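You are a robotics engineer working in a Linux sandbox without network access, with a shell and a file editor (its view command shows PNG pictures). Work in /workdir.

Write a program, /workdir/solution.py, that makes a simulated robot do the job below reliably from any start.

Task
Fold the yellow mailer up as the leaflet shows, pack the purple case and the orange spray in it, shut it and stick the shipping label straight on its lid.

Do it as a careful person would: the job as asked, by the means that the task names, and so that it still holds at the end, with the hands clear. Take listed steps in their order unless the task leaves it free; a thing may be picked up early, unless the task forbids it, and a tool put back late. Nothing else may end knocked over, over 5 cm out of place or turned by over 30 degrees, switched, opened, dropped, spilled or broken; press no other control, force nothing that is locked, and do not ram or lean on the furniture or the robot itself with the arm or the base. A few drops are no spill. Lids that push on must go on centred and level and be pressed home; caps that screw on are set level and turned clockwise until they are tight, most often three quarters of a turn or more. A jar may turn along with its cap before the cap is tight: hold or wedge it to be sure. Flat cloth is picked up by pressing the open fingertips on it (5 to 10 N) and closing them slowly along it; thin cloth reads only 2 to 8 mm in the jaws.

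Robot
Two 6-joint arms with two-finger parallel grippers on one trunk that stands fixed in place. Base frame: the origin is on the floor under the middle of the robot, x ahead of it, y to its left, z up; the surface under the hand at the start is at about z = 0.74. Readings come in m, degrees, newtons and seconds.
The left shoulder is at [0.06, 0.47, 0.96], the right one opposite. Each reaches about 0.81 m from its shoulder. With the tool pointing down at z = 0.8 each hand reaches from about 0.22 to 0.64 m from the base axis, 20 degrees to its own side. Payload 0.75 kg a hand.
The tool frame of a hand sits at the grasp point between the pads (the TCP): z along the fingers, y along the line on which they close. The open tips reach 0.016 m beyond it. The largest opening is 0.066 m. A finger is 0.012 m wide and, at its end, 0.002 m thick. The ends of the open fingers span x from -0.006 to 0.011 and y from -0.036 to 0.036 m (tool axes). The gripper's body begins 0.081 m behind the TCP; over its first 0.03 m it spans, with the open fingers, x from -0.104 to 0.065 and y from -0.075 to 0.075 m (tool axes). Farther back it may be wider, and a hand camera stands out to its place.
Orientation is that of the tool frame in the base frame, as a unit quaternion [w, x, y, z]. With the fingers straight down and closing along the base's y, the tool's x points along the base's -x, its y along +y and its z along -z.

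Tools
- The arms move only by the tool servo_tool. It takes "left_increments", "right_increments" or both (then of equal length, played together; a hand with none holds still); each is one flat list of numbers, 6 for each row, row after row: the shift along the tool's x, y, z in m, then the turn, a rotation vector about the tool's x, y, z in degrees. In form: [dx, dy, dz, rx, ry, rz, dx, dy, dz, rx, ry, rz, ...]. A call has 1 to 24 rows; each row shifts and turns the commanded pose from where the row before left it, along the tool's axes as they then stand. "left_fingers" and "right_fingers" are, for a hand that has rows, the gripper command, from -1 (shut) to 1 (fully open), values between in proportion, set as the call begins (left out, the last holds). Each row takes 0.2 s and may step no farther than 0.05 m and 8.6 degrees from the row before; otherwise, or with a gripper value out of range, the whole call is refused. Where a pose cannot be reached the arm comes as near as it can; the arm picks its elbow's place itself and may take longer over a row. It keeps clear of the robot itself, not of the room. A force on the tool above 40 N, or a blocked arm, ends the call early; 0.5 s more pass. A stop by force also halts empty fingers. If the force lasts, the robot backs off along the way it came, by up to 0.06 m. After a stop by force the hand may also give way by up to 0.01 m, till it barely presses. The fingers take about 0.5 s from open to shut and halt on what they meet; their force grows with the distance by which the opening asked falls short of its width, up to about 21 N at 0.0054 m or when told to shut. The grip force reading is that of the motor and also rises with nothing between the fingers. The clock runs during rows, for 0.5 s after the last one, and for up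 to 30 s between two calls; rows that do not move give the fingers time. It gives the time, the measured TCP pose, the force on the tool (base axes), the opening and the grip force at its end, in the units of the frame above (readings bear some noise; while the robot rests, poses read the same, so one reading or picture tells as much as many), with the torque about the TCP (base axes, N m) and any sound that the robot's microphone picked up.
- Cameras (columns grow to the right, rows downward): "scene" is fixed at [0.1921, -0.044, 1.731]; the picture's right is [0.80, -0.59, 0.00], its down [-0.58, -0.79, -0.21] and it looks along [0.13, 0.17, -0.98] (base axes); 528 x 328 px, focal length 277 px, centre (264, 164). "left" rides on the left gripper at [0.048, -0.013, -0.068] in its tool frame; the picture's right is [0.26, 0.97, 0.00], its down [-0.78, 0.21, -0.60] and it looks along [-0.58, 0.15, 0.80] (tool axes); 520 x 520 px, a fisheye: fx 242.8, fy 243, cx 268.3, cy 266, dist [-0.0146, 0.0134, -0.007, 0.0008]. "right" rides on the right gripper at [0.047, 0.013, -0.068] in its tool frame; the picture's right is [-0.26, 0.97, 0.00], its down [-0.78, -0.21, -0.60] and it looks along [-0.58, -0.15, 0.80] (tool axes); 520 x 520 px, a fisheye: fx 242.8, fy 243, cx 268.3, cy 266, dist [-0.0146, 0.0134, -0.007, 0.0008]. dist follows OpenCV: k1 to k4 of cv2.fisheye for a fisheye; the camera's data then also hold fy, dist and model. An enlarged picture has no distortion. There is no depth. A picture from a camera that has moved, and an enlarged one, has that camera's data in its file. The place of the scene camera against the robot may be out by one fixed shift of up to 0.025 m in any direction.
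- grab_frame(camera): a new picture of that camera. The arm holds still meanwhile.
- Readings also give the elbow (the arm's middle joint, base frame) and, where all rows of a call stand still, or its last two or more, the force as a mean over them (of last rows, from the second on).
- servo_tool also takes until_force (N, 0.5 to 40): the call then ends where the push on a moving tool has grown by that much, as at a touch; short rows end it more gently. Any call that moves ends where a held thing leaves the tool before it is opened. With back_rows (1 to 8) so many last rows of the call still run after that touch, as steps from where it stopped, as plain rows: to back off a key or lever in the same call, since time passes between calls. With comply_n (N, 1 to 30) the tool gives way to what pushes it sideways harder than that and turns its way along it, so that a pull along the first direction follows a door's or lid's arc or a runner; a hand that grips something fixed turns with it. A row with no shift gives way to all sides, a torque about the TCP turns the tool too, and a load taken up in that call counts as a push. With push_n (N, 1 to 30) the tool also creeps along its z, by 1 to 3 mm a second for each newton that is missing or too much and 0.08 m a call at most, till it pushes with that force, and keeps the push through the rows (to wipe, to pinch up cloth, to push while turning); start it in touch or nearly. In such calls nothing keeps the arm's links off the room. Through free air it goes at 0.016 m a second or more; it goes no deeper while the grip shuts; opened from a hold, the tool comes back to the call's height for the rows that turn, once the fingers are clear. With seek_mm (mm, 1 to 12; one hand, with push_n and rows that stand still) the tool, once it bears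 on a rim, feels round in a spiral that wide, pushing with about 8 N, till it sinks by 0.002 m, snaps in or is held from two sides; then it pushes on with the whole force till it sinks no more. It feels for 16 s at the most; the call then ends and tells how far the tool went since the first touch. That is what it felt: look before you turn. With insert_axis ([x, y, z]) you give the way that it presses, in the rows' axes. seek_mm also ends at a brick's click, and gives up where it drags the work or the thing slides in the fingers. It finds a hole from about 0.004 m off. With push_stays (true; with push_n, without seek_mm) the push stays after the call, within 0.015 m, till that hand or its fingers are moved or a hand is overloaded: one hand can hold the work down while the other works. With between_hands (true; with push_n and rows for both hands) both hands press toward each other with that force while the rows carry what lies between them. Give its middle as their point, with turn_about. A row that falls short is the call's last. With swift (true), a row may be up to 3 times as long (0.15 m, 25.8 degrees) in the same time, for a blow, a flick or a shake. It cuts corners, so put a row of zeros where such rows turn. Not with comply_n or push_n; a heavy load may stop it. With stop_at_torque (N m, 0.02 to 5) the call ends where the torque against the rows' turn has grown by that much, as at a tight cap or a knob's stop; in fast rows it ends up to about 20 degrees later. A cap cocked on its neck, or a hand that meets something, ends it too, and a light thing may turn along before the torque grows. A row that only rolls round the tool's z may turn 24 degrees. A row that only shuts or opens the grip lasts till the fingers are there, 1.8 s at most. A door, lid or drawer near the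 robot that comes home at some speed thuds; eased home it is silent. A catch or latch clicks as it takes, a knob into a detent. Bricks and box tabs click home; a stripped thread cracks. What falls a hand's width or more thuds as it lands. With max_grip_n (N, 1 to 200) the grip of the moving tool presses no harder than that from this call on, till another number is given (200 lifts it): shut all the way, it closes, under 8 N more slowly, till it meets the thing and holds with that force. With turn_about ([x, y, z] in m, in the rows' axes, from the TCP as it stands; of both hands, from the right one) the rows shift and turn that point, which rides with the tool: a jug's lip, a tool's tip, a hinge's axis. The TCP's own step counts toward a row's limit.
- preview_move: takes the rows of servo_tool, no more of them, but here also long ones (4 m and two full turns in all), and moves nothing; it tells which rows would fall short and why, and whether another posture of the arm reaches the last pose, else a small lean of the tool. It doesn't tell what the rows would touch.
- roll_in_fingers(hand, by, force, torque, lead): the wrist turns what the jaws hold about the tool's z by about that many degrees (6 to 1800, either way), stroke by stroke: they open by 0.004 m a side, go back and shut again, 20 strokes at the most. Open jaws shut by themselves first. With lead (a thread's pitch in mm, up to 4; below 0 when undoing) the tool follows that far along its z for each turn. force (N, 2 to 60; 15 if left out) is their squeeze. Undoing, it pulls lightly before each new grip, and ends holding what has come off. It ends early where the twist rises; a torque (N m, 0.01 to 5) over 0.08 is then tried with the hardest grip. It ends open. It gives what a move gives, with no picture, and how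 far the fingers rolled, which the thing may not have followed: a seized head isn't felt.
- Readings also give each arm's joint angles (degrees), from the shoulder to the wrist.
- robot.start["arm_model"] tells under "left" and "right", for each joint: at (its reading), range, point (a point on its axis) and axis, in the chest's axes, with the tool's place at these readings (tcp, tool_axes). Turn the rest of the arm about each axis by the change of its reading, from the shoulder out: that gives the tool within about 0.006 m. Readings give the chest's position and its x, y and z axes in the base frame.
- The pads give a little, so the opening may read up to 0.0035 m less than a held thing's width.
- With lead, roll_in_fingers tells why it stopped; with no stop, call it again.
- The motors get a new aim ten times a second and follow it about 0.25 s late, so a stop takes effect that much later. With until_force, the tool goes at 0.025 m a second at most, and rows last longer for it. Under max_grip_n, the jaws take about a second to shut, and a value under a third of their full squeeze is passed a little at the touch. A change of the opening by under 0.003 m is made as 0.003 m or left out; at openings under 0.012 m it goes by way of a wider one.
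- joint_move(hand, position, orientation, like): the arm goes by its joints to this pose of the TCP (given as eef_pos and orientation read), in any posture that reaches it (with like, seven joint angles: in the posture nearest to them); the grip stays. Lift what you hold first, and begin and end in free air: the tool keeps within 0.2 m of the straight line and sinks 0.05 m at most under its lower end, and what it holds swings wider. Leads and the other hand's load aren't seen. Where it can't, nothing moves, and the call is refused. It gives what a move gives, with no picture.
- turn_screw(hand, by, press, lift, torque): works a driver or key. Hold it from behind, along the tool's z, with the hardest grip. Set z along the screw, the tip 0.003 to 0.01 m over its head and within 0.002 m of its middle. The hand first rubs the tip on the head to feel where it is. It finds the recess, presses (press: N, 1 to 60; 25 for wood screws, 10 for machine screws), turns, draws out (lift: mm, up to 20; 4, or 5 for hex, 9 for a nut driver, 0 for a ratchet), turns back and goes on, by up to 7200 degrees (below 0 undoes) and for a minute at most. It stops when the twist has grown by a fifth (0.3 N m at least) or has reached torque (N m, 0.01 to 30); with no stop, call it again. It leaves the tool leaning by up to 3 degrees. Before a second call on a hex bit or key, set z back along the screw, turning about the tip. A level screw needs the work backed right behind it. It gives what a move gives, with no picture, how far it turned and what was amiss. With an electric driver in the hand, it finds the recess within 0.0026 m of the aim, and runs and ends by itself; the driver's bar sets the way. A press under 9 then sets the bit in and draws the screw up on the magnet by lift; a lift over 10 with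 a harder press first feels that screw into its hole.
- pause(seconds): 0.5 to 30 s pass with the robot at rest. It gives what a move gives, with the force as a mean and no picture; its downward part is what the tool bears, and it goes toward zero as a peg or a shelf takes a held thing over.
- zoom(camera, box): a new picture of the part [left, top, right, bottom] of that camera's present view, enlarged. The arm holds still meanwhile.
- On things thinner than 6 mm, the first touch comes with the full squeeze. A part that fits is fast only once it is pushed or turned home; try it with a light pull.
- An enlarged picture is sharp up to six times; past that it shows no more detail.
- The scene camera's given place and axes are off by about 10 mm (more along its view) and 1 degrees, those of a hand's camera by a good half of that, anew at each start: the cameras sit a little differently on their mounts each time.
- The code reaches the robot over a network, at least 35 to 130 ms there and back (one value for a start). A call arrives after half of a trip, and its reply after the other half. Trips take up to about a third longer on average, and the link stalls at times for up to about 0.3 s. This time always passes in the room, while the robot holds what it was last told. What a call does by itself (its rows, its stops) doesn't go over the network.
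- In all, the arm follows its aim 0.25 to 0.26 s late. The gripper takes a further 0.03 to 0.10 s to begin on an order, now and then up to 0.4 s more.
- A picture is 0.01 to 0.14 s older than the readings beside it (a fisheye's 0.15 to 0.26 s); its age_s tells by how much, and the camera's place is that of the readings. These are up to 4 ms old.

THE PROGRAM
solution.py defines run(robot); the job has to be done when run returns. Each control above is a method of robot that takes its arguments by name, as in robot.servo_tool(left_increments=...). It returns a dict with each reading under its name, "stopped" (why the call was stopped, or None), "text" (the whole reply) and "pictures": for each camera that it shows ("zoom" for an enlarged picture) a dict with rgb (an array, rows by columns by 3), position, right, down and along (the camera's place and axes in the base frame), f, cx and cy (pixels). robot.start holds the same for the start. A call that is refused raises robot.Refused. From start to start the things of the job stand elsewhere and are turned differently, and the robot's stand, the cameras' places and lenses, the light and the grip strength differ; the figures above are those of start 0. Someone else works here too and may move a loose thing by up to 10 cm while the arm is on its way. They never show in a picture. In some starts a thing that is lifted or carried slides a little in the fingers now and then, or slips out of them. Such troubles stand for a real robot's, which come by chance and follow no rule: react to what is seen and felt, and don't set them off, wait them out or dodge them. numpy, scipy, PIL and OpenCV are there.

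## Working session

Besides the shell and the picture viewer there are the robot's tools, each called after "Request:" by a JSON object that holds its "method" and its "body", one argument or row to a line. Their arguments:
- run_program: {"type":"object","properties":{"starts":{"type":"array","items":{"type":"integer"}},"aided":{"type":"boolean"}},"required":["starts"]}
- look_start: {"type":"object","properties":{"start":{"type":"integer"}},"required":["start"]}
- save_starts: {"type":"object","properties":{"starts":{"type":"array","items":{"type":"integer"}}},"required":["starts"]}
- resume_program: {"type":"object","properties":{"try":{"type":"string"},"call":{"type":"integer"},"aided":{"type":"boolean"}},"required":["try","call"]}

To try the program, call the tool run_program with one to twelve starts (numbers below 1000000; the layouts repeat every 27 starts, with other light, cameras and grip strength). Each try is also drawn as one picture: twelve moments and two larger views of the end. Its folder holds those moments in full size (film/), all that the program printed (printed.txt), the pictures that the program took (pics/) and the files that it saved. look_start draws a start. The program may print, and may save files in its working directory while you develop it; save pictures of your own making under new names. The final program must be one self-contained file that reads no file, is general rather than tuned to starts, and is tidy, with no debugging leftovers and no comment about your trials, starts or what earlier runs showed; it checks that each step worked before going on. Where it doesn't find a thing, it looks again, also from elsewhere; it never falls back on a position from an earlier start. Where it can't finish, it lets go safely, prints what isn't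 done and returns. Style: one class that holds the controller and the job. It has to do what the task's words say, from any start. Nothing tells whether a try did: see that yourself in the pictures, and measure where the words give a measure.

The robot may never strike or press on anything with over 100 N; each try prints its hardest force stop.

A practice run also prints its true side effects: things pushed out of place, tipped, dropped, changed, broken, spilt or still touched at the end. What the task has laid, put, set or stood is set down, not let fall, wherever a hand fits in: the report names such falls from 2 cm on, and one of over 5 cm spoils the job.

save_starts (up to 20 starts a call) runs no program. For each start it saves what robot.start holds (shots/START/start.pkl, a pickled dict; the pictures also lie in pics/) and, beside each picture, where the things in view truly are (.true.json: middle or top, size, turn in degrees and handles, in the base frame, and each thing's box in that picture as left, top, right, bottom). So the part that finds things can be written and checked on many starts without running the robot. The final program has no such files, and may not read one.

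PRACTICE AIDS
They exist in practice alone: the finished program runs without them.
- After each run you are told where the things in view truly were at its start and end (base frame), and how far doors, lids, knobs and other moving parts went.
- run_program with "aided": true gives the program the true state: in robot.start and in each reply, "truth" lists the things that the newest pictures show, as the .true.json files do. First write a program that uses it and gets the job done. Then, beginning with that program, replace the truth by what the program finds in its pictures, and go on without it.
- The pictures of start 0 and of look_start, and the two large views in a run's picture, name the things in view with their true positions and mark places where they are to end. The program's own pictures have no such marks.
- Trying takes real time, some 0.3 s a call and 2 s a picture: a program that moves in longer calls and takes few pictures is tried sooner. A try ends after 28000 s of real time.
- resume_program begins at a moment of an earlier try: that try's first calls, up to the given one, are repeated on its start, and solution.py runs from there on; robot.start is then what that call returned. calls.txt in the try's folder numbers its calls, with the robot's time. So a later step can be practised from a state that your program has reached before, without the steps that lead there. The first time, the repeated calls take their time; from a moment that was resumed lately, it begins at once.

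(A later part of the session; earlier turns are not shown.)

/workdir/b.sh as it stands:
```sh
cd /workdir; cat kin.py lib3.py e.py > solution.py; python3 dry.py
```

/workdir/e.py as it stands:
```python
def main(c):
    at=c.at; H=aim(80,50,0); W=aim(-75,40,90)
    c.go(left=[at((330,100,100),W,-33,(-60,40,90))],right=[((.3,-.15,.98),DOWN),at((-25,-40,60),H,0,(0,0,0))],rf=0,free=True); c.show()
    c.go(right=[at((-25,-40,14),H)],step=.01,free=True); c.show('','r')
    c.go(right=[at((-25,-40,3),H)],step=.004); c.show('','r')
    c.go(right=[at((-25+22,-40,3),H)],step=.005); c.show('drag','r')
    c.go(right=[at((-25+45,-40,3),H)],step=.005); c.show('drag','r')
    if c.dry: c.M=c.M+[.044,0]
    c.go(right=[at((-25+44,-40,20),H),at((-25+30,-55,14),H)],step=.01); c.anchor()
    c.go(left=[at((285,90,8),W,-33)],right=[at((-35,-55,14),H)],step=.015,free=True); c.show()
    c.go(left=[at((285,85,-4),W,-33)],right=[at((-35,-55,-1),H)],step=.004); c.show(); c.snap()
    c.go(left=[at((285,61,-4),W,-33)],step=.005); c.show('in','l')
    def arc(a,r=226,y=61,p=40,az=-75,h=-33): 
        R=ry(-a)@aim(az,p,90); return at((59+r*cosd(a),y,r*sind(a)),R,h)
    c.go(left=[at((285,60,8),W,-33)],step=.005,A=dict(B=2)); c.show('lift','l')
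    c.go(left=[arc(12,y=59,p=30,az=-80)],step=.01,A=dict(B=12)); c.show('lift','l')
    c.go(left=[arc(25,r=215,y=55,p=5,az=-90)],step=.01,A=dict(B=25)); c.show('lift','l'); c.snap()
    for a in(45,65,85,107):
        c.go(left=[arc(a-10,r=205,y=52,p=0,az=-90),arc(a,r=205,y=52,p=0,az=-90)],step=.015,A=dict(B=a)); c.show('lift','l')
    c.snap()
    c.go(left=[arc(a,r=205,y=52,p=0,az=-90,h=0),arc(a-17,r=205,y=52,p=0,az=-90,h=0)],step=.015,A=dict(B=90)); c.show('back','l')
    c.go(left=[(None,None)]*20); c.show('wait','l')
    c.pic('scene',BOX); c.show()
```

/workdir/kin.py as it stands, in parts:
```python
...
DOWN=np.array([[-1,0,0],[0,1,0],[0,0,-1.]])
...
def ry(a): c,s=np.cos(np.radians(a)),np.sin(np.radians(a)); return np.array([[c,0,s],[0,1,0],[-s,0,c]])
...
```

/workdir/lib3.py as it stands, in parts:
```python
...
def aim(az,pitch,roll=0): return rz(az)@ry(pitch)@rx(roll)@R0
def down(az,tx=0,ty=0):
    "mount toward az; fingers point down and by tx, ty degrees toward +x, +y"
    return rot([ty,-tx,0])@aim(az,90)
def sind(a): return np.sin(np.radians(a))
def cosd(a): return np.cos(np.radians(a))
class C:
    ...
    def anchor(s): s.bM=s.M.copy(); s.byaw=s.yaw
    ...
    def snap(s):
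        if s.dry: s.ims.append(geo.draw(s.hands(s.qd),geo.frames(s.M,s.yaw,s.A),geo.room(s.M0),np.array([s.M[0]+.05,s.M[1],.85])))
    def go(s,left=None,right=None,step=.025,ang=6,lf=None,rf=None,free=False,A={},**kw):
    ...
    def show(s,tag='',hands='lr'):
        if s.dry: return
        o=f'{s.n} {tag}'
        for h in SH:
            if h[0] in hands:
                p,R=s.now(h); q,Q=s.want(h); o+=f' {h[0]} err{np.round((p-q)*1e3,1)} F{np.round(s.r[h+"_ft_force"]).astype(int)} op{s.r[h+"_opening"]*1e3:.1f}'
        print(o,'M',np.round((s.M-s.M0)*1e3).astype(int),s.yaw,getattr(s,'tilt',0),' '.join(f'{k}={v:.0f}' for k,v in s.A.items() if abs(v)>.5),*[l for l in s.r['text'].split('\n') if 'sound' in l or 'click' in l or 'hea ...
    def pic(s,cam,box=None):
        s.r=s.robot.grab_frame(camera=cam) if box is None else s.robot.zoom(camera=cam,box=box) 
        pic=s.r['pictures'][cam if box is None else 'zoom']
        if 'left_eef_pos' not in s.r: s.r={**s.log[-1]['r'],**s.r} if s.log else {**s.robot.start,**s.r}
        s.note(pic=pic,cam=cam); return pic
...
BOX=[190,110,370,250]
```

View /workdir/tmp/a.png

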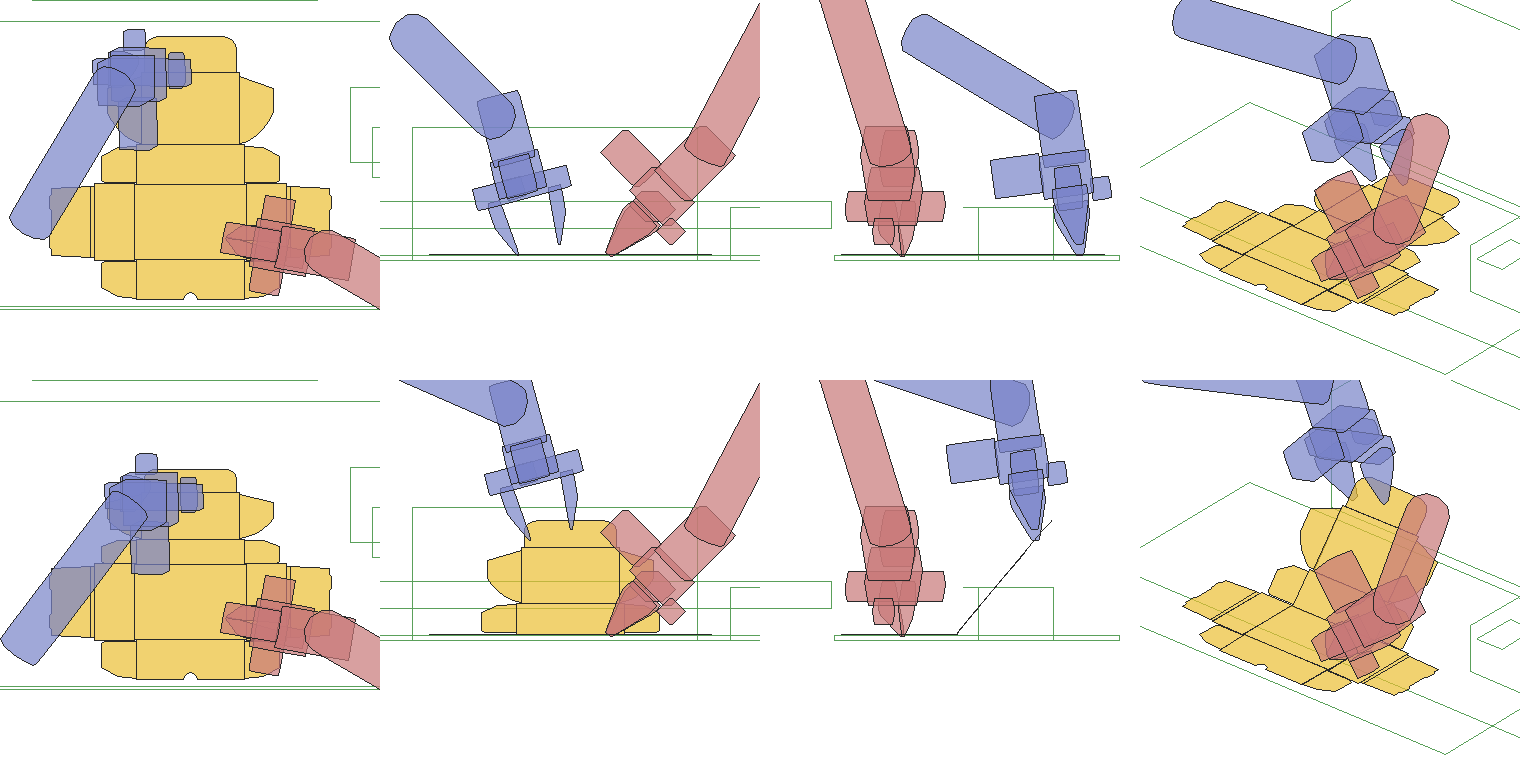

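```bash
cd /workdir; sed -i 's/aim(-75,40,90)/aim(-70,40,-90)/; s/W,-33/W,33/g; s/(-60,40,90)/(-60,40,0)/; s/az=-75,h=-33/az=-70,h=33/; s/aim(az,p,90)/aim(az,p,-90)/' e.py; sh b.sh
```

```text
1 J {'l': [-15, 48, 63, -58, 49, -6], 'r': [62, 31, 104, 60, 15, -71]} | 
3 J {'r': [62, 37, 104, 87, 13, -98]} | 
4 J {'r': [62, 39, 103, 94, 13, -105]} | r.f/floor=-1 r.f/board=-1
5 J {'r': [59, 40, 101, 85, 15, -98]} | 
6 J {'r': [57, 41, 97, 77, 17, -92]} | 
7 J {'r': [57, 37, 103, 83, 16, -98]} | 
8 J {'l': [-16, 58, 62, -65, 43, 4], 'r': [57, 38, 102, 82, 17, -97]} | 
9 J {'l': [-17, 60, 61, -66, 42, 4], 'r': [57, 40, 102, 89, 16, -105]} | r.f/floor=-1 l.f/board=-0 r.f/board=-5 l.f/table=2 r.f/table=3
10 J {'l': [-19, 61, 58, -64, 41, 0]} | l.f/tuck=-1
11 J {'l': [-19, 60, 58, -63, 42, -1]} | 
12 J {'l': [-17, 55, 68, -84, 47, 34]} | 
13 J {'l': [-12, 59, 67, -99, 74, 61]} | 
14 J {'l': [-14, 47, 86, -103, 79, 89]} | 
15 J {'l': [-16, 34, 104, -106, 78, 115]} | 
16 J {'l': [-20, 25, 121, -110, 78, 143]} | 
ERR unreachable left [0.3105 0.128  0.9377] [ -26.1993   20.6505  136.7875 -114.6913   80.6078  177.645 ]
```

```bash
cd /workdir; sed -i 's/R=ry(-a)@aim/R=ry(-min(a,80))@aim/' e.py; sh b.sh
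```

```text
1 J {'l': [-15, 48, 63, -58, 49, -6], 'r': [62, 31, 104, 60, 15, -71]} | 
3 J {'r': [62, 37, 104, 87, 13, -98]} | 
4 J {'r': [62, 39, 103, 94, 13, -105]} | r.f/floor=-1 r.f/board=-1
5 J {'r': [59, 40, 101, 85, 15, -98]} | 
6 J {'r': [57, 41, 97, 77, 17, -92]} | 
7 J {'r': [57, 37, 103, 83, 16, -98]} | 
8 J {'l': [-16, 58, 62, -65, 43, 4], 'r': [57, 38, 102, 82, 17, -97]} | 
9 J {'l': [-17, 60, 61, -66, 42, 4], 'r': [57, 40, 102, 89, 16, -105]} | r.f/floor=-1 l.f/board=-0 r.f/board=-5 l.f/table=2 r.f/table=3
10 J {'l': [-19, 61, 58, -64, 41, 0]} | l.f/tuck=-1
11 J {'l': [-19, 60, 58, -63, 42, -1]} | 
12 J {'l': [-17, 55, 68, -84, 47, 34]} | 
13 J {'l': [-12, 59, 67, -99, 74, 61]} | 
14 J {'l': [-14, 47, 86, -103, 79, 89]} | 
15 J {'l': [-16, 34, 104, -106, 78, 115]} | 
16 J {'l': [-20, 25, 121, -110, 78, 138]} | 
17 J {'l': [-25, 19, 137, -117, 79, 148]} | r.rail/Rw=-1
18 J {'l': [-19, 27, 118, -109, 78, 137]} | l.f/lid=5
19 J {'l': [-19, 27, 118, -109, 78, 137]} | 
```

Request:
{"method": "run_program", "body": {
  "starts": [0],
  "aided": true
}}

```text
start 0: the program ran to its end; ended at 39 s after 20 calls; force stops 0; side effects: order box is still touched; picture: runs/015_start0/film.png
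truly, at the start (base frame, m): yellow mailer middle [0.3, 0.076, 0.749], turned -90.0 degrees; purple case middle [0.306, 0.376, 0.759], turned -174.0 degrees; yellow mailer inside top [0.304, 0.076, 0.751], turned -90.0 degrees; orange spray middle [0.539, 0.348, 0.765], turned -96.0 degrees; shipping label middle [0.41, -0.236, 0.823], turned -90.0 degrees; yellow mailer right back ear middle [0.389, -0.035, 0.749], turned to 0.0 degrees (shut 90.0, open 0.0); yellow mailer right outer wall middle [0.3, -0.044, 0.749], turned to 0.0 degrees (shut 90.0, open 0.0); yellow mailer right wall top middle [0.3, -0.079, 0.749], turned to -0.0 degrees (shut 90.0, open 0.0); yellow mailer right inner wall middle [0.3, -0.113, 0.749], turned to -0.0 degrees (shut 90.0, open 0.0); yellow mailer back wall middle [0.391, 0.076, 0.749], turned to -0.0 degrees (shut 90.0, open 0.0); packing board middle [0.392, 0.076, 0.744], turned -90.0 degrees; yellow mailer right lid wing middle [0.48, -0.024, 0.749], turned to 0.0 degrees (shut 90.0, open 0.0); yellow mailer right front ear middle [0.211, -0.035, 0.749], turned to -0.0 degrees (shut 90.0, open 0.0); yellow mailer lid middle [0.479, 0.076, 0.749], turned to 0.0 degrees (shut 90.0, open 0.0); yellow mailer front wall middle [0.21, 0.076, 0.749], turned to 0.0 degrees (shut 90.0, open 0.0); label feeder middle [0.453, -0.236, 0.785], turned -90.0 degrees
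truly, at the end (base frame, m): yellow mailer middle [0.314, 0.079, 0.749], turned -92.0 degrees; purple case middle [0.306, 0.376, 0.759], turned -174.0 degrees; yellow mailer inside top [0.318, 0.079, 0.751], turned -92.0 degrees; orange spray middle [0.539, 0.349, 0.765], turned -96.0 degrees; shipping label middle [0.41, -0.236, 0.823], turned -90.0 degrees; yellow mailer right outer wall middle [0.31, -0.041, 0.749], turned to 0.0 degrees (shut 90.0, open 0.0); yellow mailer right front ear middle [0.222, -0.03, 0.75], turned to 0.0 degrees (shut 90.0, open 0.0); yellow mailer front wall middle [0.224, 0.081, 0.75], turned to 0.1 degrees (shut 90.0, open 0.0); yellow mailer right wall top middle [0.309, -0.076, 0.75], turned to -0.0 degrees (shut 90.0, open 0.0); packing board middle [0.392, 0.076, 0.744], turned -90.0 degrees; yellow mailer right inner wall middle [0.308, -0.11, 0.75], turned to -0.0 degrees (shut 90.0, open 0.0); yellow mailer right back ear middle [0.4, -0.035, 0.75], turned to 0.0 degrees (shut 90.0, open 0.0); yellow mailer back wall middle [0.405, 0.076, 0.749], turned to -0.0 degrees (shut 90.0, open 0.0); yellow mailer left front ear middle [0.228, 0.192, 0.75], turned to 0.0 degrees (shut 90.0, open 0.0); yellow mailer left outer wall middle [0.317, 0.199, 0.749], turned to 0.0 degrees (shut 90.0, open 0.0); yellow mailer left back ear middle [0.406, 0.187, 0.75], turned to 0.1 degrees (shut 90.0, open 0.0)
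truly, parts that move: yellow mailer right back ear turns from 90 (shut) to 0 (open) degrees: 0 at the start, 0 to 0 on the way, 0 at the end; yellow mailer right outer wall turns from 90 (shut) to 0 (open) degrees: 0 at the start, 0 to 0 on the way, 0 at the end; yellow mailer right wall top turns from 90 (shut) to 0 (open) degrees: -0 at the start, -0 to -0 on the way, -0 at the end; yellow mailer right inner wall turns from 90 (shut) to 0 (open) degrees: -0 at the start, -0 to -0 on the way, -0 at the end; yellow mailer back wall turns from 90 (shut) to 0 (open) degrees: -0 at the start, -0 to -0 on the way, -0 at the end; yellow mailer right lid wing turns from 90 (shut) to 0 (open) degrees: 0 at the start, 0 to 0 on the way, 0 at the end; yellow mailer right front ear turns from 90 (shut) to 0 (open) degrees: -0 at the start, -0 to -0 on the way, 0 at the end; yellow mailer lid turns from 90 (shut) to 0 (open) degrees: 0 at the start, 0 to 0 on the way, -0 at the end
2  l err[ 2.1 -0.7 -1. ] F[-12   3   2] op66.0 r err[0.6 0.3 3.4] F[2 2 3] op0.0 M [0 0] 0.0 0 
3  r err[-2.4  0.2 -0.6] F[-3 -6  5] op0.0 M [0 0] 0.0 0 
4  r err[-1.3  0.8  1.9] F[ -5 -10   9] op0.0 M [0 0] 0.0 0 
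5 drag r err[0.3 0.2 1.9] F[-7 -9  8] op0.0 M [5 1] 0.0 0 
6 drag r err[-0.4  0.2  1.9] F[ -9 -10   7] op0.0 M [11  2] 1.0 0 
8  l err[ 0.5 -1.2  3.8] F[3 0 3] op66.0 r err[ 0.8 -0.7 -0.5] F[ 6  9 -9] op0.0 M [11  2] 1.0 0 
9  l err[ 2.4 -0.3  7.1] F[-9  5  8] op65.3 r err[2.  2.1 6. ] F[ -5 -12  13] op0.0 M [11  3] 1.0 0 
10 in l err[3.2 1.1 7. ] F[-12   6   8] op65.3 M [13  2] -1.0 0 
11 lift l err[ 0.3  1.2 -4. ] F[15 -4 -9] op66.0 M [14  2] -2.0 0 
12 lift l err[ 0.2  0.7 -2.8] F[15 -5 -8] op66.0 M [14  2] -2.0 0 
13 lift l err[ 0.3 -0.3  1.7] F[-13   2   5] op66.0 M [14  2] -2.0 0 
14 lift l err[ 0.9  0.2 -0.4] F[10 -2 -8] op66.0 M [14  2] -2.0 0 
15 lift l err[ 0.7  0.3 -1.4] F[10 -2 -7] op66.0 M [14  2] -2.0 0 
16 lift l err[ 1.2  0.1 -2.4] F[ 8 -3 -7] op66.0 M [14  2] -2.0 0 
17 lift l err[ 0.6  0.  -0. ] F[ 8 -3 -7] op66.0 M [14  2] -2.0 0 
18 back l err[-1.6  0.6  0. ] F[-9  2  4] op66.0 M [14  2] -2.0 0 
19 wait l err[-0.5  0.4  0.3] F[-6  1  2] op66.0 M [14  3] -2.0 0 
20  l err[-0.5  0.4  0.3] F[-6  1  2] op66.0 r err[2.5 4.7 5.7] F[-2 -4  9] op0.0 M [14  3] -2.0 0
```

```bash
cd /workdir; cat > e.py <<'EOF'
def main(c):
    at=c.at; D=down(0)
    c.go(left=[at((10,0,60),D,0,(0,40,-50))],right=[((.3,-.2,.98),DOWN)],rf=0,free=True); c.show()
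    c.go(left=[at((10,0,12),D)],step=.01,free=True); c.show('','l')
    x=10
    for z,dx in((2,15),(0,-15),(-3,15)):
        c.go(left=[at((x,0,z),D)],step=.004); c.show('press','l'); x+=dx
        c.go(left=[at((x,0,z),D)],step=.004); c.show('drag','l')
    c.go(left=[at((x,0,20),D)],step=.01,lf=0)
    c.go(left=[at((x,0,0),D)],step=.004); c.show('press shut','l'); x-=15
    c.go(left=[at((x,0,0),D)],step=.004); c.show('drag','l')
    c.go(left=[at((x,0,20),D)],step=.01); c.anchor()
    D=down(0)
    c.go(left=[at((31,81.7,20),D),at((31,81.7,10),D)],step=.01,free=True); c.show('slot','l')
    c.go(left=[at((31,81.7,-2),D)],step=.003); c.show('slot','l'); c.pic('left')
    c.go(left=[at((50,81.7,-2),D)],step=.003); c.show('slot','l'); c.pic('left')
EOF
sh b.sh
```

```text
1 J {'l': [-56, 32, 90, -2, 57, -58], 'r': [47, 2, 100, 1, 80, 49]} | 
2 J {'l': [-56, 38, 91, -2, 51, -58]} | 
3 J {'l': [-56, 39, 91, -2, 50, -58]} | l.f/floor=-1 l.f/board=2
4 J {'l': [-55, 40, 89, -2, 51, -56]} | 
5 J {'l': [-55, 40, 89, -2, 51, -56]} | 
6 J {'l': [-56, 39, 91, -2, 49, -58]} | 
7 J {'l': [-56, 39, 91, -2, 49, -58]} | l.f/board=-3 l.f/table=5
8 J {'l': [-55, 41, 89, -2, 50, -56]} | 
9 J {'l': [-55, 38, 89, -2, 53, -56]} | 
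10 J {'l': [-55, 40, 89, -2, 51, -56]} | l.f/floor=-1 l.f/board=0
11 J {'l': [-56, 39, 91, -2, 49, -58]} | 
12 J {'l': [-56, 37, 91, -2, 52, -58]} | 
13 J {'l': [-48, 30, 106, -2, 43, -49]} | 
14 J {'l': [-48, 32, 106, -2, 42, -49]} | l.f/floor=-1 l.f/Lo=3 l.f/board=-2
16 J {'l': [-46, 34, 102, -2, 43, -47]} | l.f/B=2 l.f/table=6 l.f/Lbe=4
```

Request:
{"method": "run_program", "body": {
  "starts": [0],
  "aided": true
}}

```text
start 0: the program ran to its end; ended at 24 s after 17 calls; force stops 0; side effects: order board is still touched; order box is still touched; picture: runs/016_start0/film.png
truly, at the start (base frame, m): yellow mailer middle [0.3, 0.076, 0.749], turned -90.0 degrees; purple case middle [0.306, 0.376, 0.759], turned -174.0 degrees; yellow mailer inside top [0.304, 0.076, 0.751], turned -90.0 degrees; orange spray middle [0.539, 0.348, 0.765], turned -96.0 degrees; shipping label middle [0.41, -0.236, 0.823], turned -90.0 degrees; yellow mailer right back ear middle [0.389, -0.035, 0.749], turned to 0.0 degrees (shut 90.0, open 0.0); yellow mailer right outer wall middle [0.3, -0.044, 0.749], turned to 0.0 degrees (shut 90.0, open 0.0); yellow mailer right wall top middle [0.3, -0.079, 0.749], turned to -0.0 degrees (shut 90.0, open 0.0); yellow mailer right inner wall middle [0.3, -0.113, 0.749], turned to -0.0 degrees (shut 90.0, open 0.0); yellow mailer back wall middle [0.391, 0.076, 0.749], turned to -0.0 degrees (shut 90.0, open 0.0); packing board middle [0.392, 0.076, 0.744], turned -90.0 degrees; yellow mailer right lid wing middle [0.48, -0.024, 0.749], turned to 0.0 degrees (shut 90.0, open 0.0); yellow mailer right front ear middle [0.211, -0.035, 0.749], turned to -0.0 degrees (shut 90.0, open 0.0); yellow mailer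 lid middle [0.479, 0.076, 0.749], turned to 0.0 degrees (shut 90.0, open 0.0); yellow mailer front wall middle [0.21, 0.076, 0.749], turned to 0.0 degrees (shut 90.0, open 0.0); label feeder middle [0.453, -0.236, 0.785], turned -90.0 degrees
truly, at the end (base frame, m): yellow mailer middle [0.312, 0.073, 0.749], turned -91.0 degrees; purple case middle [0.306, 0.376, 0.759], turned -174.0 degrees; yellow mailer inside top [0.316, 0.073, 0.751], turned -91.0 degrees; orange spray middle [0.539, 0.348, 0.765], turned -96.0 degrees; shipping label middle [0.41, -0.236, 0.823], turned -90.0 degrees; yellow mailer left outer wall middle [0.315, 0.193, 0.749], turned to -0.0 degrees (shut 90.0, open 0.0); yellow mailer left back ear middle [0.404, 0.182, 0.749], turned to 0.0 degrees (shut 90.0, open 0.0); yellow mailer left wall top middle [0.316, 0.228, 0.749], turned to 0.0 degrees (shut 90.0, open 0.0); packing board middle [0.392, 0.076, 0.744], turned -90.0 degrees; yellow mailer back wall middle [0.403, 0.07, 0.749], turned to -0.0 degrees (shut 90.0, open 0.0); yellow mailer left inner wall middle [0.317, 0.262, 0.749], turned to 0.0 degrees (shut 90.0, open 0.0); yellow mailer left front ear middle [0.226, 0.186, 0.749], turned to 0.0 degrees (shut 90.0, open 0.0); yellow mailer left lid wing middle [0.495, 0.168, 0.749], turned to 0.0 degrees (shut 90.0, open 0.0); yellow mailer front wall middle [0.222, 0.075, 0.75], turned to 0.1 degrees (shut 90.0, open 0.0); yellow mailer lid middle [0.492, 0.068, 0.749], turned to 0.0 degrees (shut 90.0, open 0.0); yellow mailer right back ear middle [0.398, -0.041, 0.75], turned to 0.0 degrees (shut 90.0, open 0.0)
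truly, parts that move: yellow mailer right back ear turns from 90 (shut) to 0 (open) degrees: 0 at the start, 0 to 0 on the way, 0 at the end; yellow mailer right outer wall turns from 90 (shut) to 0 (open) degrees: 0 at the start, 0 to 0.1 on the way, 0.1 at the end; yellow mailer right wall top turns from 90 (shut) to 0 (open) degrees: -0 at the start, -0 to -0 on the way, 0 at the end; yellow mailer right inner wall turns from 90 (shut) to 0 (open) degrees: -0 at the start, -0 to -0 on the way, -0 at the end; yellow mailer back wall turns from 90 (shut) to 0 (open) degrees: -0 at the start, -0 to -0 on the way, -0 at the end; yellow mailer right lid wing turns from 90 (shut) to 0 (open) degrees: 0 at the start, 0 to 0 on the way, 0 at the end; yellow mailer right front ear turns from 90 (shut) to 0 (open) degrees: -0 at the start, -0 to -0 on the way, 0 at the end; yellow mailer lid turns from 90 (shut) to 0 (open) degrees: 0 at the start, 0 to 0 on the way, 0 at the end
1  l err[ 1.4  0.2 -1.1] F[-4  7  3] op66.0 r err[ 0.2 -0.9  1.6] F[ 6 10 -1] op0.0 M [0 0] 0.0 0 
2  l err[-0.4  0.7 -1. ] F[ 2 -3  4] op66.0 M [0 0] 0.0 0 
3 press l err[-0.3  0.4  1.8] F[ 1 -1  7] op65.7 M [0 0] 0.0 0 
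4 drag l err[-1.   0.   1.8] F[-9 10  4] op66.0 M [ 4 -1] 0.0 0 
5 press l err[-0.1 -0.9  3.8] F[-4  3 10] op66.0 M [ 4 -1] 0.0 0 
6 drag l err[4.3 0.8 3.9] F[  9 -10  -2] op66.0 M [ 2 -1] 0.0 0 
7 press l err[4.6 1.  6.6] F[ 6 -4 13] op66.0 M [ 2 -1] 0.0 0 
8 drag l err[-3.4 -2.4  6.5] F[-12  10  10] op66.0 M [ 7 -3] 0.0 0 
10 press shut l err[ 3.4 -0.4  3.6] F[ 0 -1  9] op0.0 M [ 7 -3] 0.0 0 
11 drag l err[5.2 1.  3.8] F[  9 -10  -1] op0.0 M [ 5 -3] 0.0 0 
13 slot l err[0.1 0.9 1.3] F[ 2 -3  4] op0.0 M [ 4 -3] 0.0 0 
14 slot l err[0.5 1.6 2.4] F[-2  1 14] op0.0 M [ 4 -3] 0.0 0 
16 slot l err[-2.4 -1.6  2.7] F[-10   7   8] op0.0 M [12 -3] -1.0 0
```

```bash
cd /workdir
cat > e.py <<'EOF'
def main(c):
    at=c.at; D=down(180,0,-10); W=down(180,5,20); W=aim(90,70,90)
    c.go(left=[at((0,45,60),D,0,(0,40,130))],right=[((.3,-.15,.98),DOWN),at((0,-230,60),W,-33,(0,20,130))],lf=0,free=True); c.show()
    c.go(left=[at((0,45,12),D)],right=[at((0,-228,10),W,-33)],step=.01,free=True); c.show()
    c.go(left=[at((0,45,-5),D)],right=[at((0,-228,0),W,-33)],step=.004); c.show(); c.snap()
    c.go(right=[at((0,-213,0),W,-33)],step=.004); c.show('push')
    for a in(8,20,35,50,65):
        c.go(right=[at((0,-158-55*cosd(a),61*sind(a)),W,-33)],step=.004,A=dict(Ri=a)); c.show('lift','r')
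    c.snap()
    c.go(right=[at((0,-158-55*cosd(a)-20,61*sind(a)),W,-33),at((0,-235,70),W,-33)],step=.01,A=dict(Ri=48)); c.show('rel','r')
    c.go(right=[(None,None)]*20); c.show('wait','r')
    S=aim(90,35,90)
    c.go(right=[at((0,-240,40),S)],rf=0,free=True); c.go(right=[at((0,-215,12),S),at((0,-175,12),S)],step=.01); c.show('under','r'); c.snap()
    for a in(25,45,65,85,105):
        c.go(right=[at((0,-88-90*cosd(a),90*sind(a)),S)],step=.01,A=dict(Ro=a)); c.show('up','r')
    c.snap()
    c.go(right=[at((0,-150,100),S)],step=.01); c.show('rel','r')
EOF
sh b.sh
```

```text
1 J {'l': [-52, 21, 111, -11, 40, 133], 'r': [47, 18, 115, 25, 36, 31]} | 
3 J {'l': [-52, 27, 112, -13, 33, 135], 'r': [48, 25, 116, 31, 29, 24]} | 
4 J {'l': [-52, 30, 112, -14, 30, 136], 'r': [48, 26, 116, 33, 28, 22]} | l.f/floor=-1 r.f/board=-1 l.f/board=-5 l.f/table=3
5 J {'r': [49, 28, 113, 31, 28, 25]} | r.f/Ri=-1
6 J {'r': [49, 26, 113, 30, 30, 27]} | 
7 J {'r': [49, 25, 113, 28, 31, 29]} | 
8 J {'r': [50, 24, 111, 25, 34, 32]} | 
9 J {'r': [51, 23, 109, 23, 36, 35]} | 
10 J {'r': [52, 23, 106, 22, 38, 38]} | 
11 J {'r': [47, 16, 116, 24, 38, 31]} | 
12 J {'r': [47, 16, 116, 24, 38, 31]} | 
13 J {'r': [27, 27, 136, 105, 51, -68]} dqr=21 | 
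14 J {'r': [38, 35, 127, 116, 48, -68]} | r.mount/feeder=-21 r.mount/label=-0 r.rail/board=0 r.f/Ri=-1
15 J {'r': [38, 30, 127, 112, 46, -63]} | 
16 J {'r': [41, 26, 125, 109, 43, -55]} | 
17 J {'r': [44, 25, 122, 106, 40, -48]} | 
18 J {'r': [47, 26, 117, 105, 37, -43]} | 
19 J {'r': [50, 29, 111, 104, 34, -39]} | l.rail/Ri=1
20 J {'r': [41, 20, 125, 102, 41, -46]} | 
```

```bash
cd /workdir; sed -i 's/S=aim(90,35,90)/S=aim(85,38,0)/; s/at((0,-240,40),S)/at((0,-240,40),S,0,(90,40,-90))/; s/-215,12/-215,9/; s/-175,12/-180,9/' e.py; sh b.sh | tail -8
```

```text
13 J {'r': [31, 24, 138, 112, 45, -157]} | 
14 J {'r': [40, 33, 130, 123, 43, -159]} | r.rail/label=1 r.f/board=5 r.f/Ri=-1
15 J {'r': [42, 27, 129, 119, 39, -152]} | 
16 J {'r': [44, 24, 127, 114, 36, -144]} | 
17 J {'r': [47, 23, 123, 110, 32, -136]} | 
18 J {'r': [50, 24, 118, 107, 29, -129]} | 
19 J {'r': [53, 27, 112, 105, 27, -125]} | l.rail/Ri=1
20 J {'r': [44, 17, 127, 105, 34, -132]} | 
```

Request:
{"method": "run_program", "body": {
  "starts": [0],
  "aided": true
}}

```text
start 0: the program ran to its end; ended at 33 s after 14 calls; force stops 1, the hardest at 40 N; side effects: order box is still touched; order box right inner is still touched; picture: runs/017_start0/film.png
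truly, at the start (base frame, m): yellow mailer middle [0.3, 0.076, 0.749], turned -90.0 degrees; purple case middle [0.306, 0.376, 0.759], turned -174.0 degrees; yellow mailer inside top [0.304, 0.076, 0.751], turned -90.0 degrees; orange spray middle [0.539, 0.348, 0.765], turned -96.0 degrees; shipping label middle [0.41, -0.236, 0.823], turned -90.0 degrees; yellow mailer right back ear middle [0.389, -0.035, 0.749], turned to 0.0 degrees (shut 90.0, open 0.0); yellow mailer right outer wall middle [0.3, -0.044, 0.749], turned to 0.0 degrees (shut 90.0, open 0.0); yellow mailer right wall top middle [0.3, -0.079, 0.749], turned to -0.0 degrees (shut 90.0, open 0.0); yellow mailer right inner wall middle [0.3, -0.113, 0.749], turned to -0.0 degrees (shut 90.0, open 0.0); yellow mailer back wall middle [0.391, 0.076, 0.749], turned to -0.0 degrees (shut 90.0, open 0.0); packing board middle [0.392, 0.076, 0.744], turned -90.0 degrees; yellow mailer right lid wing middle [0.48, -0.024, 0.749], turned to 0.0 degrees (shut 90.0, open 0.0); yellow mailer right front ear middle [0.211, -0.035, 0.749], turned to -0.0 degrees (shut 90.0, open 0.0); yellow mailer lid middle [0.479, 0.076, 0.749], turned to 0.0 degrees (shut 90.0, open 0.0); yellow mailer front wall middle [0.21, 0.076, 0.749], turned to 0.0 degrees (shut 90.0, open 0.0); label feeder middle [0.453, -0.236, 0.785], turned -90.0 degrees
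truly, at the end (base frame, m): yellow mailer middle [0.302, 0.075, 0.749], turned -90.0 degrees; purple case middle [0.306, 0.376, 0.759], turned -174.0 degrees; yellow mailer inside top [0.306, 0.075, 0.751], turned -90.0 degrees; orange spray middle [0.539, 0.348, 0.765], turned -96.0 degrees; shipping label middle [0.41, -0.236, 0.823], turned -90.0 degrees; yellow mailer right inner wall middle [0.303, -0.114, 0.75], turned to 5.1 degrees (shut 90.0, open 0.0); yellow mailer left outer wall middle [0.302, 0.195, 0.75], turned to 0.1 degrees (shut 90.0, open 0.0); yellow mailer right wall top middle [0.303, -0.08, 0.75], turned to -4.5 degrees (shut 90.0, open 0.0); yellow mailer front wall middle [0.212, 0.075, 0.75], turned to 0.1 degrees (shut 90.0, open 0.0); yellow mailer left front ear middle [0.213, 0.186, 0.75], turned to 0.0 degrees (shut 90.0, open 0.0); yellow mailer left wall top middle [0.302, 0.23, 0.75], turned to -0.0 degrees (shut 90.0, open 0.0); yellow mailer back wall middle [0.393, 0.076, 0.749], turned to 0.0 degrees (shut 90.0, open 0.0); packing board middle [0.392, 0.076, 0.744], turned -90.0 degrees; yellow mailer right outer wall middle [0.303, -0.045, 0.75], turned to 0.4 degrees (shut 90.0, open 0.0); yellow mailer left back ear middle [0.391, 0.187, 0.75], turned to 0.1 degrees (shut 90.0, open 0.0); yellow mailer left inner wall middle [0.301, 0.264, 0.75], turned to -0.0 degrees (shut 90.0, open 0.0)
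truly, parts that move: yellow mailer right back ear turns from 90 (shut) to 0 (open) degrees: 0 at the start, 0 to 0 on the way, 0 at the end; yellow mailer right outer wall turns from 90 (shut) to 0 (open) degrees: 0 at the start, -0.1 to 1.8 on the way, 0.4 at the end; yellow mailer right wall top turns from 90 (shut) to 0 (open) degrees: -0 at the start, -4.6 to 14.7 on the way, -4.5 at the end; yellow mailer right inner wall turns from 90 (shut) to 0 (open) degrees: -0 at the start, -0 to 38.4 on the way, 5.1 at the end; yellow mailer back wall turns from 90 (shut) to 0 (open) degrees: -0 at the start, -0 to -0 on the way, 0 at the end; yellow mailer right lid wing turns from 90 (shut) to 0 (open) degrees: 0 at the start, 0 to 0 on the way, 0 at the end; yellow mailer right front ear turns from 90 (shut) to 0 (open) degrees: -0 at the start, -0 to -0 on the way, -0 at the end; yellow mailer lid turns from 90 (shut) to 0 (open) degrees: 0 at the start, 0 to 0 on the way, 0 at the end
2  l err[ 1.3  1.3 -2.2] F[ 3 -2  5] op0.0 r err[-0.4 -0.9  0.9] F[0 1 4] op66.0 M [0 0] 0.0 0 
3  l err[-1.2  2.  -0.3] F[ 2 -4  3] op0.0 r err[1.3 0.3 0.6] F[2 0 5] op66.0 M [0 0] 0.0 0 
4  l err[-0.5  1.8  8.4] F[-7  9 23] op0.0 r err[-0.7  0.8  0.6] F[3 2 4] op66.0 M [ 0 -1] 0.0 0 
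5 push l err[-0.3  1.6  8.4] F[-5  9 24] op0.0 r err[-0.1 -5.7 -1.7] F[-10 -18   8] op66.0 M [ 1 -1] 0.0 0 
6 lift r err[-0.3 -6.2 -5.7] F[-2 -8 -9] op66.0 M [ 1 -1] 0.0 0 Ro=2
7 lift r err[ 0.  -7.3 -5.6] F[ -2 -10  -8] op66.0 M [ 1 -1] 0.0 0 Ri=6 Rt=6 Ro=2
8 lift r err[ 0.2 -7.6 -4.8] F[ -4 -10  -5] op66.0 M [ 1 -1] 0.0 0 Ri=15 Rt=15
9 lift r err[ 0.3 -2.7  1. ] F[-4 -9 -2] op66.0 M [ 1 -1] 0.0 0 Ri=38 Rt=13
10 lift r err[ 0.7 -1.6  0.6] F[ -7 -10   1] op66.0 M [ 1 -1] 0.0 0 Ri=17 Rt=-1
11 rel r err[0.1 0.7 0.5] F[ 5  7 -5] op66.0 M [ 1 -1] 0.0 0 Ri=17 Rt=-1
12 wait r err[-0.2 -0.2  0.7] F[ 3  5 -5] op66.0 M [ 1 -2] 0.0 0 Ri=17 Rt=-1
14 STOP l err[0.9 1.2 8.7] F[-2  2  2] op0.0 r err[  1.8 -37.7  -5.8] F[ 3  4 -2] op0.0 M [ 2 -1] 0.0 0 Ri=5 Rt=-5
STOP stopped in row 7 (right hand): the force on the tool passed its limit at 40 N (the readings are from after the stop); the commanded pose is now the measured one
ERR stop
```

```bash
cd /workdir
cat > e.py <<'EOF'
def main(c):
    at=c.at; H=aim(80,50,0); W=aim(-70,40,-90); L=aim(-60,75,0); Q=aim(70,55,0)
    c.go(left=[at((138,122,60),L,0,(0,30,0),x=9)],right=[((.3,-.15,.98),DOWN),at((138,-122,60),Q,0,(0,0,0),x=9)],rf=0,lf=0,free=True); c.show()
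    c.go(left=[at((138,122,8),L,x=9)],right=[at((138,-122,8),Q,x=9)],step=.01,free=True); c.show()
    c.go(left=[at((138,122,-1),L,x=9)],right=[at((138,-122,-1),Q,x=9)],step=.004); c.show(); c.snap()
    c.go(left=[at((198,122,-1),L,x=9)],right=[at((198,-122,-1),Q,x=9)],step=.006); c.show('drag')
    if c.dry: c.M=c.M+[.044,0]
    c.go(left=[at((193,124,40),L,x=9)],right=[at((193,-124,40),Q,x=9)],step=.01); c.anchor()
    c.go(left=[at((285,100,50),W,33,(-60,40,0))],right=[at((-35,-55,50),H,0,None)],lf=66,free=True); c.show()
    c.go(left=[at((285,90,8),W,33)],right=[at((-35,-55,14),H)],step=.015,free=True); c.show()
    c.go(left=[at((285,85,-5),W,33)],right=[at((-35,-55,-3),H)],step=.004); c.show(); c.snap()
    c.go(left=[at((285,61,-5),W,33)],step=.005); c.show('in','l')
    def arc(a,r=226,y=61,p=40,az=-70,h=33): 
        R=ry(-min(a,80))@aim(az,p,-90); return at((59+r*cosd(a),y,r*sind(a)),R,h)
    c.go(left=[at((285,60,8),W,33)],step=.005,A=dict(B=2)); c.show('lift','l')
    c.go(left=[arc(12,y=59,p=30,az=-80)],step=.01,A=dict(B=12)); c.show('lift','l')
    c.go(left=[arc(25,r=215,y=55,p=5,az=-90)],step=.01,A=dict(B=25)); c.show('lift','l'); c.snap()
    for a in(45,65,85,107):
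        c.go(left=[arc(a-10,r=205,y=52,p=0,az=-90),arc(a,r=205,y=52,p=0,az=-90)],step=.015,A=dict(B=a)); c.show('lift','l')
    c.snap()
    c.go(left=[arc(a,r=205,y=52,p=0,az=-90,h=0),arc(a-17,r=205,y=52,p=0,az=-90,h=0)],step=.015,A=dict(B=90)); c.show('back','l')
    c.go(left=[(None,None)]*20); c.show('wait','l')
    c.pic('scene',BOX); c.show()
EOF
sh b.sh
```

```text
1 J {'l': [-32, 26, 103, -14, 38, 35], 'r': [42, 35, 91, 38, 28, -55]} | 
2 J {'l': [-32, 32, 104, -16, 31, 37], 'r': [42, 42, 91, 47, 24, -66]} | 
3 J {'l': [-32, 33, 104, -16, 29, 38], 'r': [42, 43, 91, 49, 23, -68]} | l.f/board=-1 l.f/Lw=1 r.f/board=-1 r.f/Rw=4
4 J {'l': [-28, 40, 89, -15, 37, 40], 'r': [38, 50, 76, 40, 31, -61]} | l.f/Lw=-1 r.f/Rw=-1
5 J {'l': [-28, 35, 91, -14, 42, 39], 'r': [38, 44, 78, 36, 34, -57]} | 
6 J {'l': [-15, 52, 64, -62, 45, 0], 'r': [57, 33, 103, 65, 18, -80]} | 
7 J {'l': [-16, 58, 62, -65, 43, 4], 'r': [57, 38, 102, 82, 17, -97]} | 
8 J {'l': [-17, 60, 61, -66, 42, 5], 'r': [57, 40, 102, 90, 16, -105]} | r.f/floor=-1 l.f/board=-1 r.f/board=-7 l.f/table=1 r.f/table=1
9 J {'l': [-19, 61, 58, -64, 41, 1]} | l.f/tuck=-1
10 J {'l': [-19, 60, 58, -63, 42, -1]} | 
11 J {'l': [-17, 55, 68, -84, 47, 34]} | 
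12 J {'l': [-12, 59, 67, -99, 74, 61]} | 
13 J {'l': [-14, 47, 86, -103, 79, 89]} | 
14 J {'l': [-16, 34, 104, -106, 78, 115]} | 
15 J {'l': [-20, 25, 121, -110, 78, 138]} | 
16 J {'l': [-25, 19, 137, -117, 79, 148]} | r.rail/Rw=-1
17 J {'l': [-19, 27, 118, -109, 78, 137]} | l.f/lid=5
18 J {'l': [-19, 27, 118, -109, 78, 137]} | 
```

Request:
{"method": "run_program", "body": {
  "starts": [0],
  "aided": true
}}

```text
start 0: the program ran to its end; ended at 40 s after 19 calls; force stops 0; side effects: order box is still touched; picture: runs/018_start0/film.png
truly, at the start (base frame, m): yellow mailer middle [0.3, 0.076, 0.749], turned -90.0 degrees; purple case middle [0.306, 0.376, 0.759], turned -174.0 degrees; yellow mailer inside top [0.304, 0.076, 0.751], turned -90.0 degrees; orange spray middle [0.539, 0.348, 0.765], turned -96.0 degrees; shipping label middle [0.41, -0.236, 0.823], turned -90.0 degrees; yellow mailer right back ear middle [0.389, -0.035, 0.749], turned to 0.0 degrees (shut 90.0, open 0.0); yellow mailer right outer wall middle [0.3, -0.044, 0.749], turned to 0.0 degrees (shut 90.0, open 0.0); yellow mailer right wall top middle [0.3, -0.079, 0.749], turned to -0.0 degrees (shut 90.0, open 0.0); yellow mailer right inner wall middle [0.3, -0.113, 0.749], turned to -0.0 degrees (shut 90.0, open 0.0); yellow mailer back wall middle [0.391, 0.076, 0.749], turned to -0.0 degrees (shut 90.0, open 0.0); packing board middle [0.392, 0.076, 0.744], turned -90.0 degrees; yellow mailer right lid wing middle [0.48, -0.024, 0.749], turned to 0.0 degrees (shut 90.0, open 0.0); yellow mailer right front ear middle [0.211, -0.035, 0.749], turned to -0.0 degrees (shut 90.0, open 0.0); yellow mailer lid middle [0.479, 0.076, 0.749], turned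 to 0.0 degrees (shut 90.0, open 0.0); yellow mailer front wall middle [0.21, 0.076, 0.749], turned to 0.0 degrees (shut 90.0, open 0.0); label feeder middle [0.453, -0.236, 0.785], turned -90.0 degrees
truly, at the end (base frame, m): yellow mailer middle [0.333, 0.081, 0.749], turned -94.0 degrees; purple case middle [0.306, 0.376, 0.759], turned -174.0 degrees; yellow mailer inside top [0.337, 0.08, 0.751], turned -94.0 degrees; orange spray middle [0.539, 0.349, 0.765], turned -96.0 degrees; shipping label middle [0.41, -0.236, 0.823], turned -90.0 degrees; yellow mailer right outer wall middle [0.324, -0.039, 0.749], turned to 0.0 degrees (shut 90.0, open 0.0); yellow mailer right front ear middle [0.236, -0.023, 0.75], turned to 0.0 degrees (shut 90.0, open 0.0); yellow mailer front wall middle [0.243, 0.088, 0.75], turned to 0.1 degrees (shut 90.0, open 0.0); yellow mailer right wall top middle [0.321, -0.074, 0.749], turned to -0.0 degrees (shut 90.0, open 0.0); packing board middle [0.392, 0.076, 0.744], turned -90.0 degrees; yellow mailer right inner wall middle [0.318, -0.108, 0.749], turned to -0.0 degrees (shut 90.0, open 0.0); yellow mailer right back ear middle [0.413, -0.037, 0.749], turned to 0.0 degrees (shut 90.0, open 0.0); yellow mailer back wall middle [0.424, 0.073, 0.749], turned to -0.0 degrees (shut 90.0, open 0.0); yellow mailer left front ear middle [0.253, 0.198, 0.75], turned to 0.1 degrees (shut 90.0, open 0.0); yellow mailer left outer wall middle [0.343, 0.2, 0.749], turned to 0.0 degrees (shut 90.0, open 0.0); yellow mailer left back ear middle [0.431, 0.184, 0.75], turned to 0.1 degrees (shut 90.0, open 0.0)
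truly, parts that move: yellow mailer right back ear turns from 90 (shut) to 0 (open) degrees: 0 at the start, 0 to 0 on the way, 0 at the end; yellow mailer right outer wall turns from 90 (shut) to 0 (open) degrees: 0 at the start, 0 to 0 on the way, 0 at the end; yellow mailer right wall top turns from 90 (shut) to 0 (open) degrees: -0 at the start, -0 to -0 on the way, -0 at the end; yellow mailer right inner wall turns from 90 (shut) to 0 (open) degrees: -0 at the start, -0 to -0 on the way, -0 at the end; yellow mailer back wall turns from 90 (shut) to 0 (open) degrees: -0 at the start, -0 to -0 on the way, -0 at the end; yellow mailer right lid wing turns from 90 (shut) to 0 (open) degrees: 0 at the start, 0 to 0 on the way, -0 at the end; yellow mailer right front ear turns from 90 (shut) to 0 (open) degrees: -0 at the start, -0 to -0 on the way, 0 at the end; yellow mailer lid turns from 90 (shut) to 0 (open) degrees: 0 at the start, 0 to 0 on the way, 0 at the end
1  l err[-0.3 -1.3 -1.8] F[ 2 -1  4] op0.0 r err[-0.4 -1.1  1.4] F[0 1 3] op0.0 M [0 0] 0.0 0 
2  l err[ 0.  -0.6  0.9] F[ 4 -2  5] op0.0 r err[ 0.6 -1.   1.1] F[-3 -4  5] op0.0 M [0 0] 0.0 0 
3  l err[-0.5 -0.4  1.8] F[ 3 -1  8] op0.0 r err[ 0.5 -0.7 -0.3] F[-8 -8  7] op0.0 M [0 0] 0.0 0 
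4 drag l err[-0.1 -0.5  4.9] F[-13   6   6] op0.0 r err[-2.1  3.4  2.8] F[-14  -9   6] op0.0 M [29  5] -2.0 0 
6  l err[0.4 0.9 3.3] F[-17   3   4] op65.3 r err[-1.  -0.1  1.1] F[ 7  9 -8] op0.0 M [29  5] -2.0 0 
7  l err[ 0.3 -0.3  0.3] F[-14   6   5] op65.3 r err[-2.8 -0.3  0.3] F[-3 -8  7] op0.0 M [29  5] -2.0 0 
8  l err[ 2.8 -0.9  7.7] F[-15   5   9] op65.0 r err[1.5 3.2 7.8] F[ -6 -10  15] op0.0 M [29  5] -2.0 0 
9 in l err[3.7 0.5 7.7] F[-13   7   9] op65.0 M [32  4] -4.0 0 
10 lift l err[-0.5  0.4 -3. ] F[17 -7 -8] op65.3 M [33  4] -4.0 0 
11 lift l err[-0.8 -0.7 -1.9] F[17 -6 -8] op65.3 M [33  4] -4.0 0 
12 lift l err[-0.1 -1.1  0.5] F[-15   3   5] op65.3 M [33  4] -4.0 0 
13 lift l err[-0.3 -1.5 -1.8] F[13 -3 -8] op65.3 M [33  4] -4.0 0 
14 lift l err[ 2.  -0.6 -0.9] F[11 -3 -6] op65.3 M [33  4] -4.0 0 
15 lift l err[ 0.5 -0.3  0.1] F[ 9 -3 -7] op65.3 M [33  4] -4.0 0 
16 lift l err[0.1 0.8 1.5] F[ 8 -3 -7] op65.3 M [33  4] -4.0 0 
17 back l err[-1.   0.9 -0.1] F[-9  2  4] op65.3 M [33  4] -4.0 0 
18 wait l err[0.  1.  0.3] F[-7  1  4] op65.3 M [33  5] -4.0 0 
19  l err[0.  1.  0.3] F[-7  1  4] op65.3 r err[3.1 5.  7.9] F[-2 -3 11] op0.0 M [33  5] -4.0 0
```

```bash
cd /workdir; sed -i 's/122,-1)/122,-4)/g; s/at((198,122,-4),L,x=9)\],right=\[at((198,-122,-4),Q,x=9)\],step=.006); c.show(.drag.)/at((168,122,-4),L,x=9)],right=[at((168,-122,-4),Q,x=9)],step=.006); c.show("drag"); c.go(left=[at((199,122,-4),L,x=9)],right=[at((199,-122,-4),Q,x=9)],step=.006); c.show("drag")/' e.py; sh b.sh | tail -1
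```

```text
19 J {'l': [-19, 27, 118, -109, 78, 137]} | 
```

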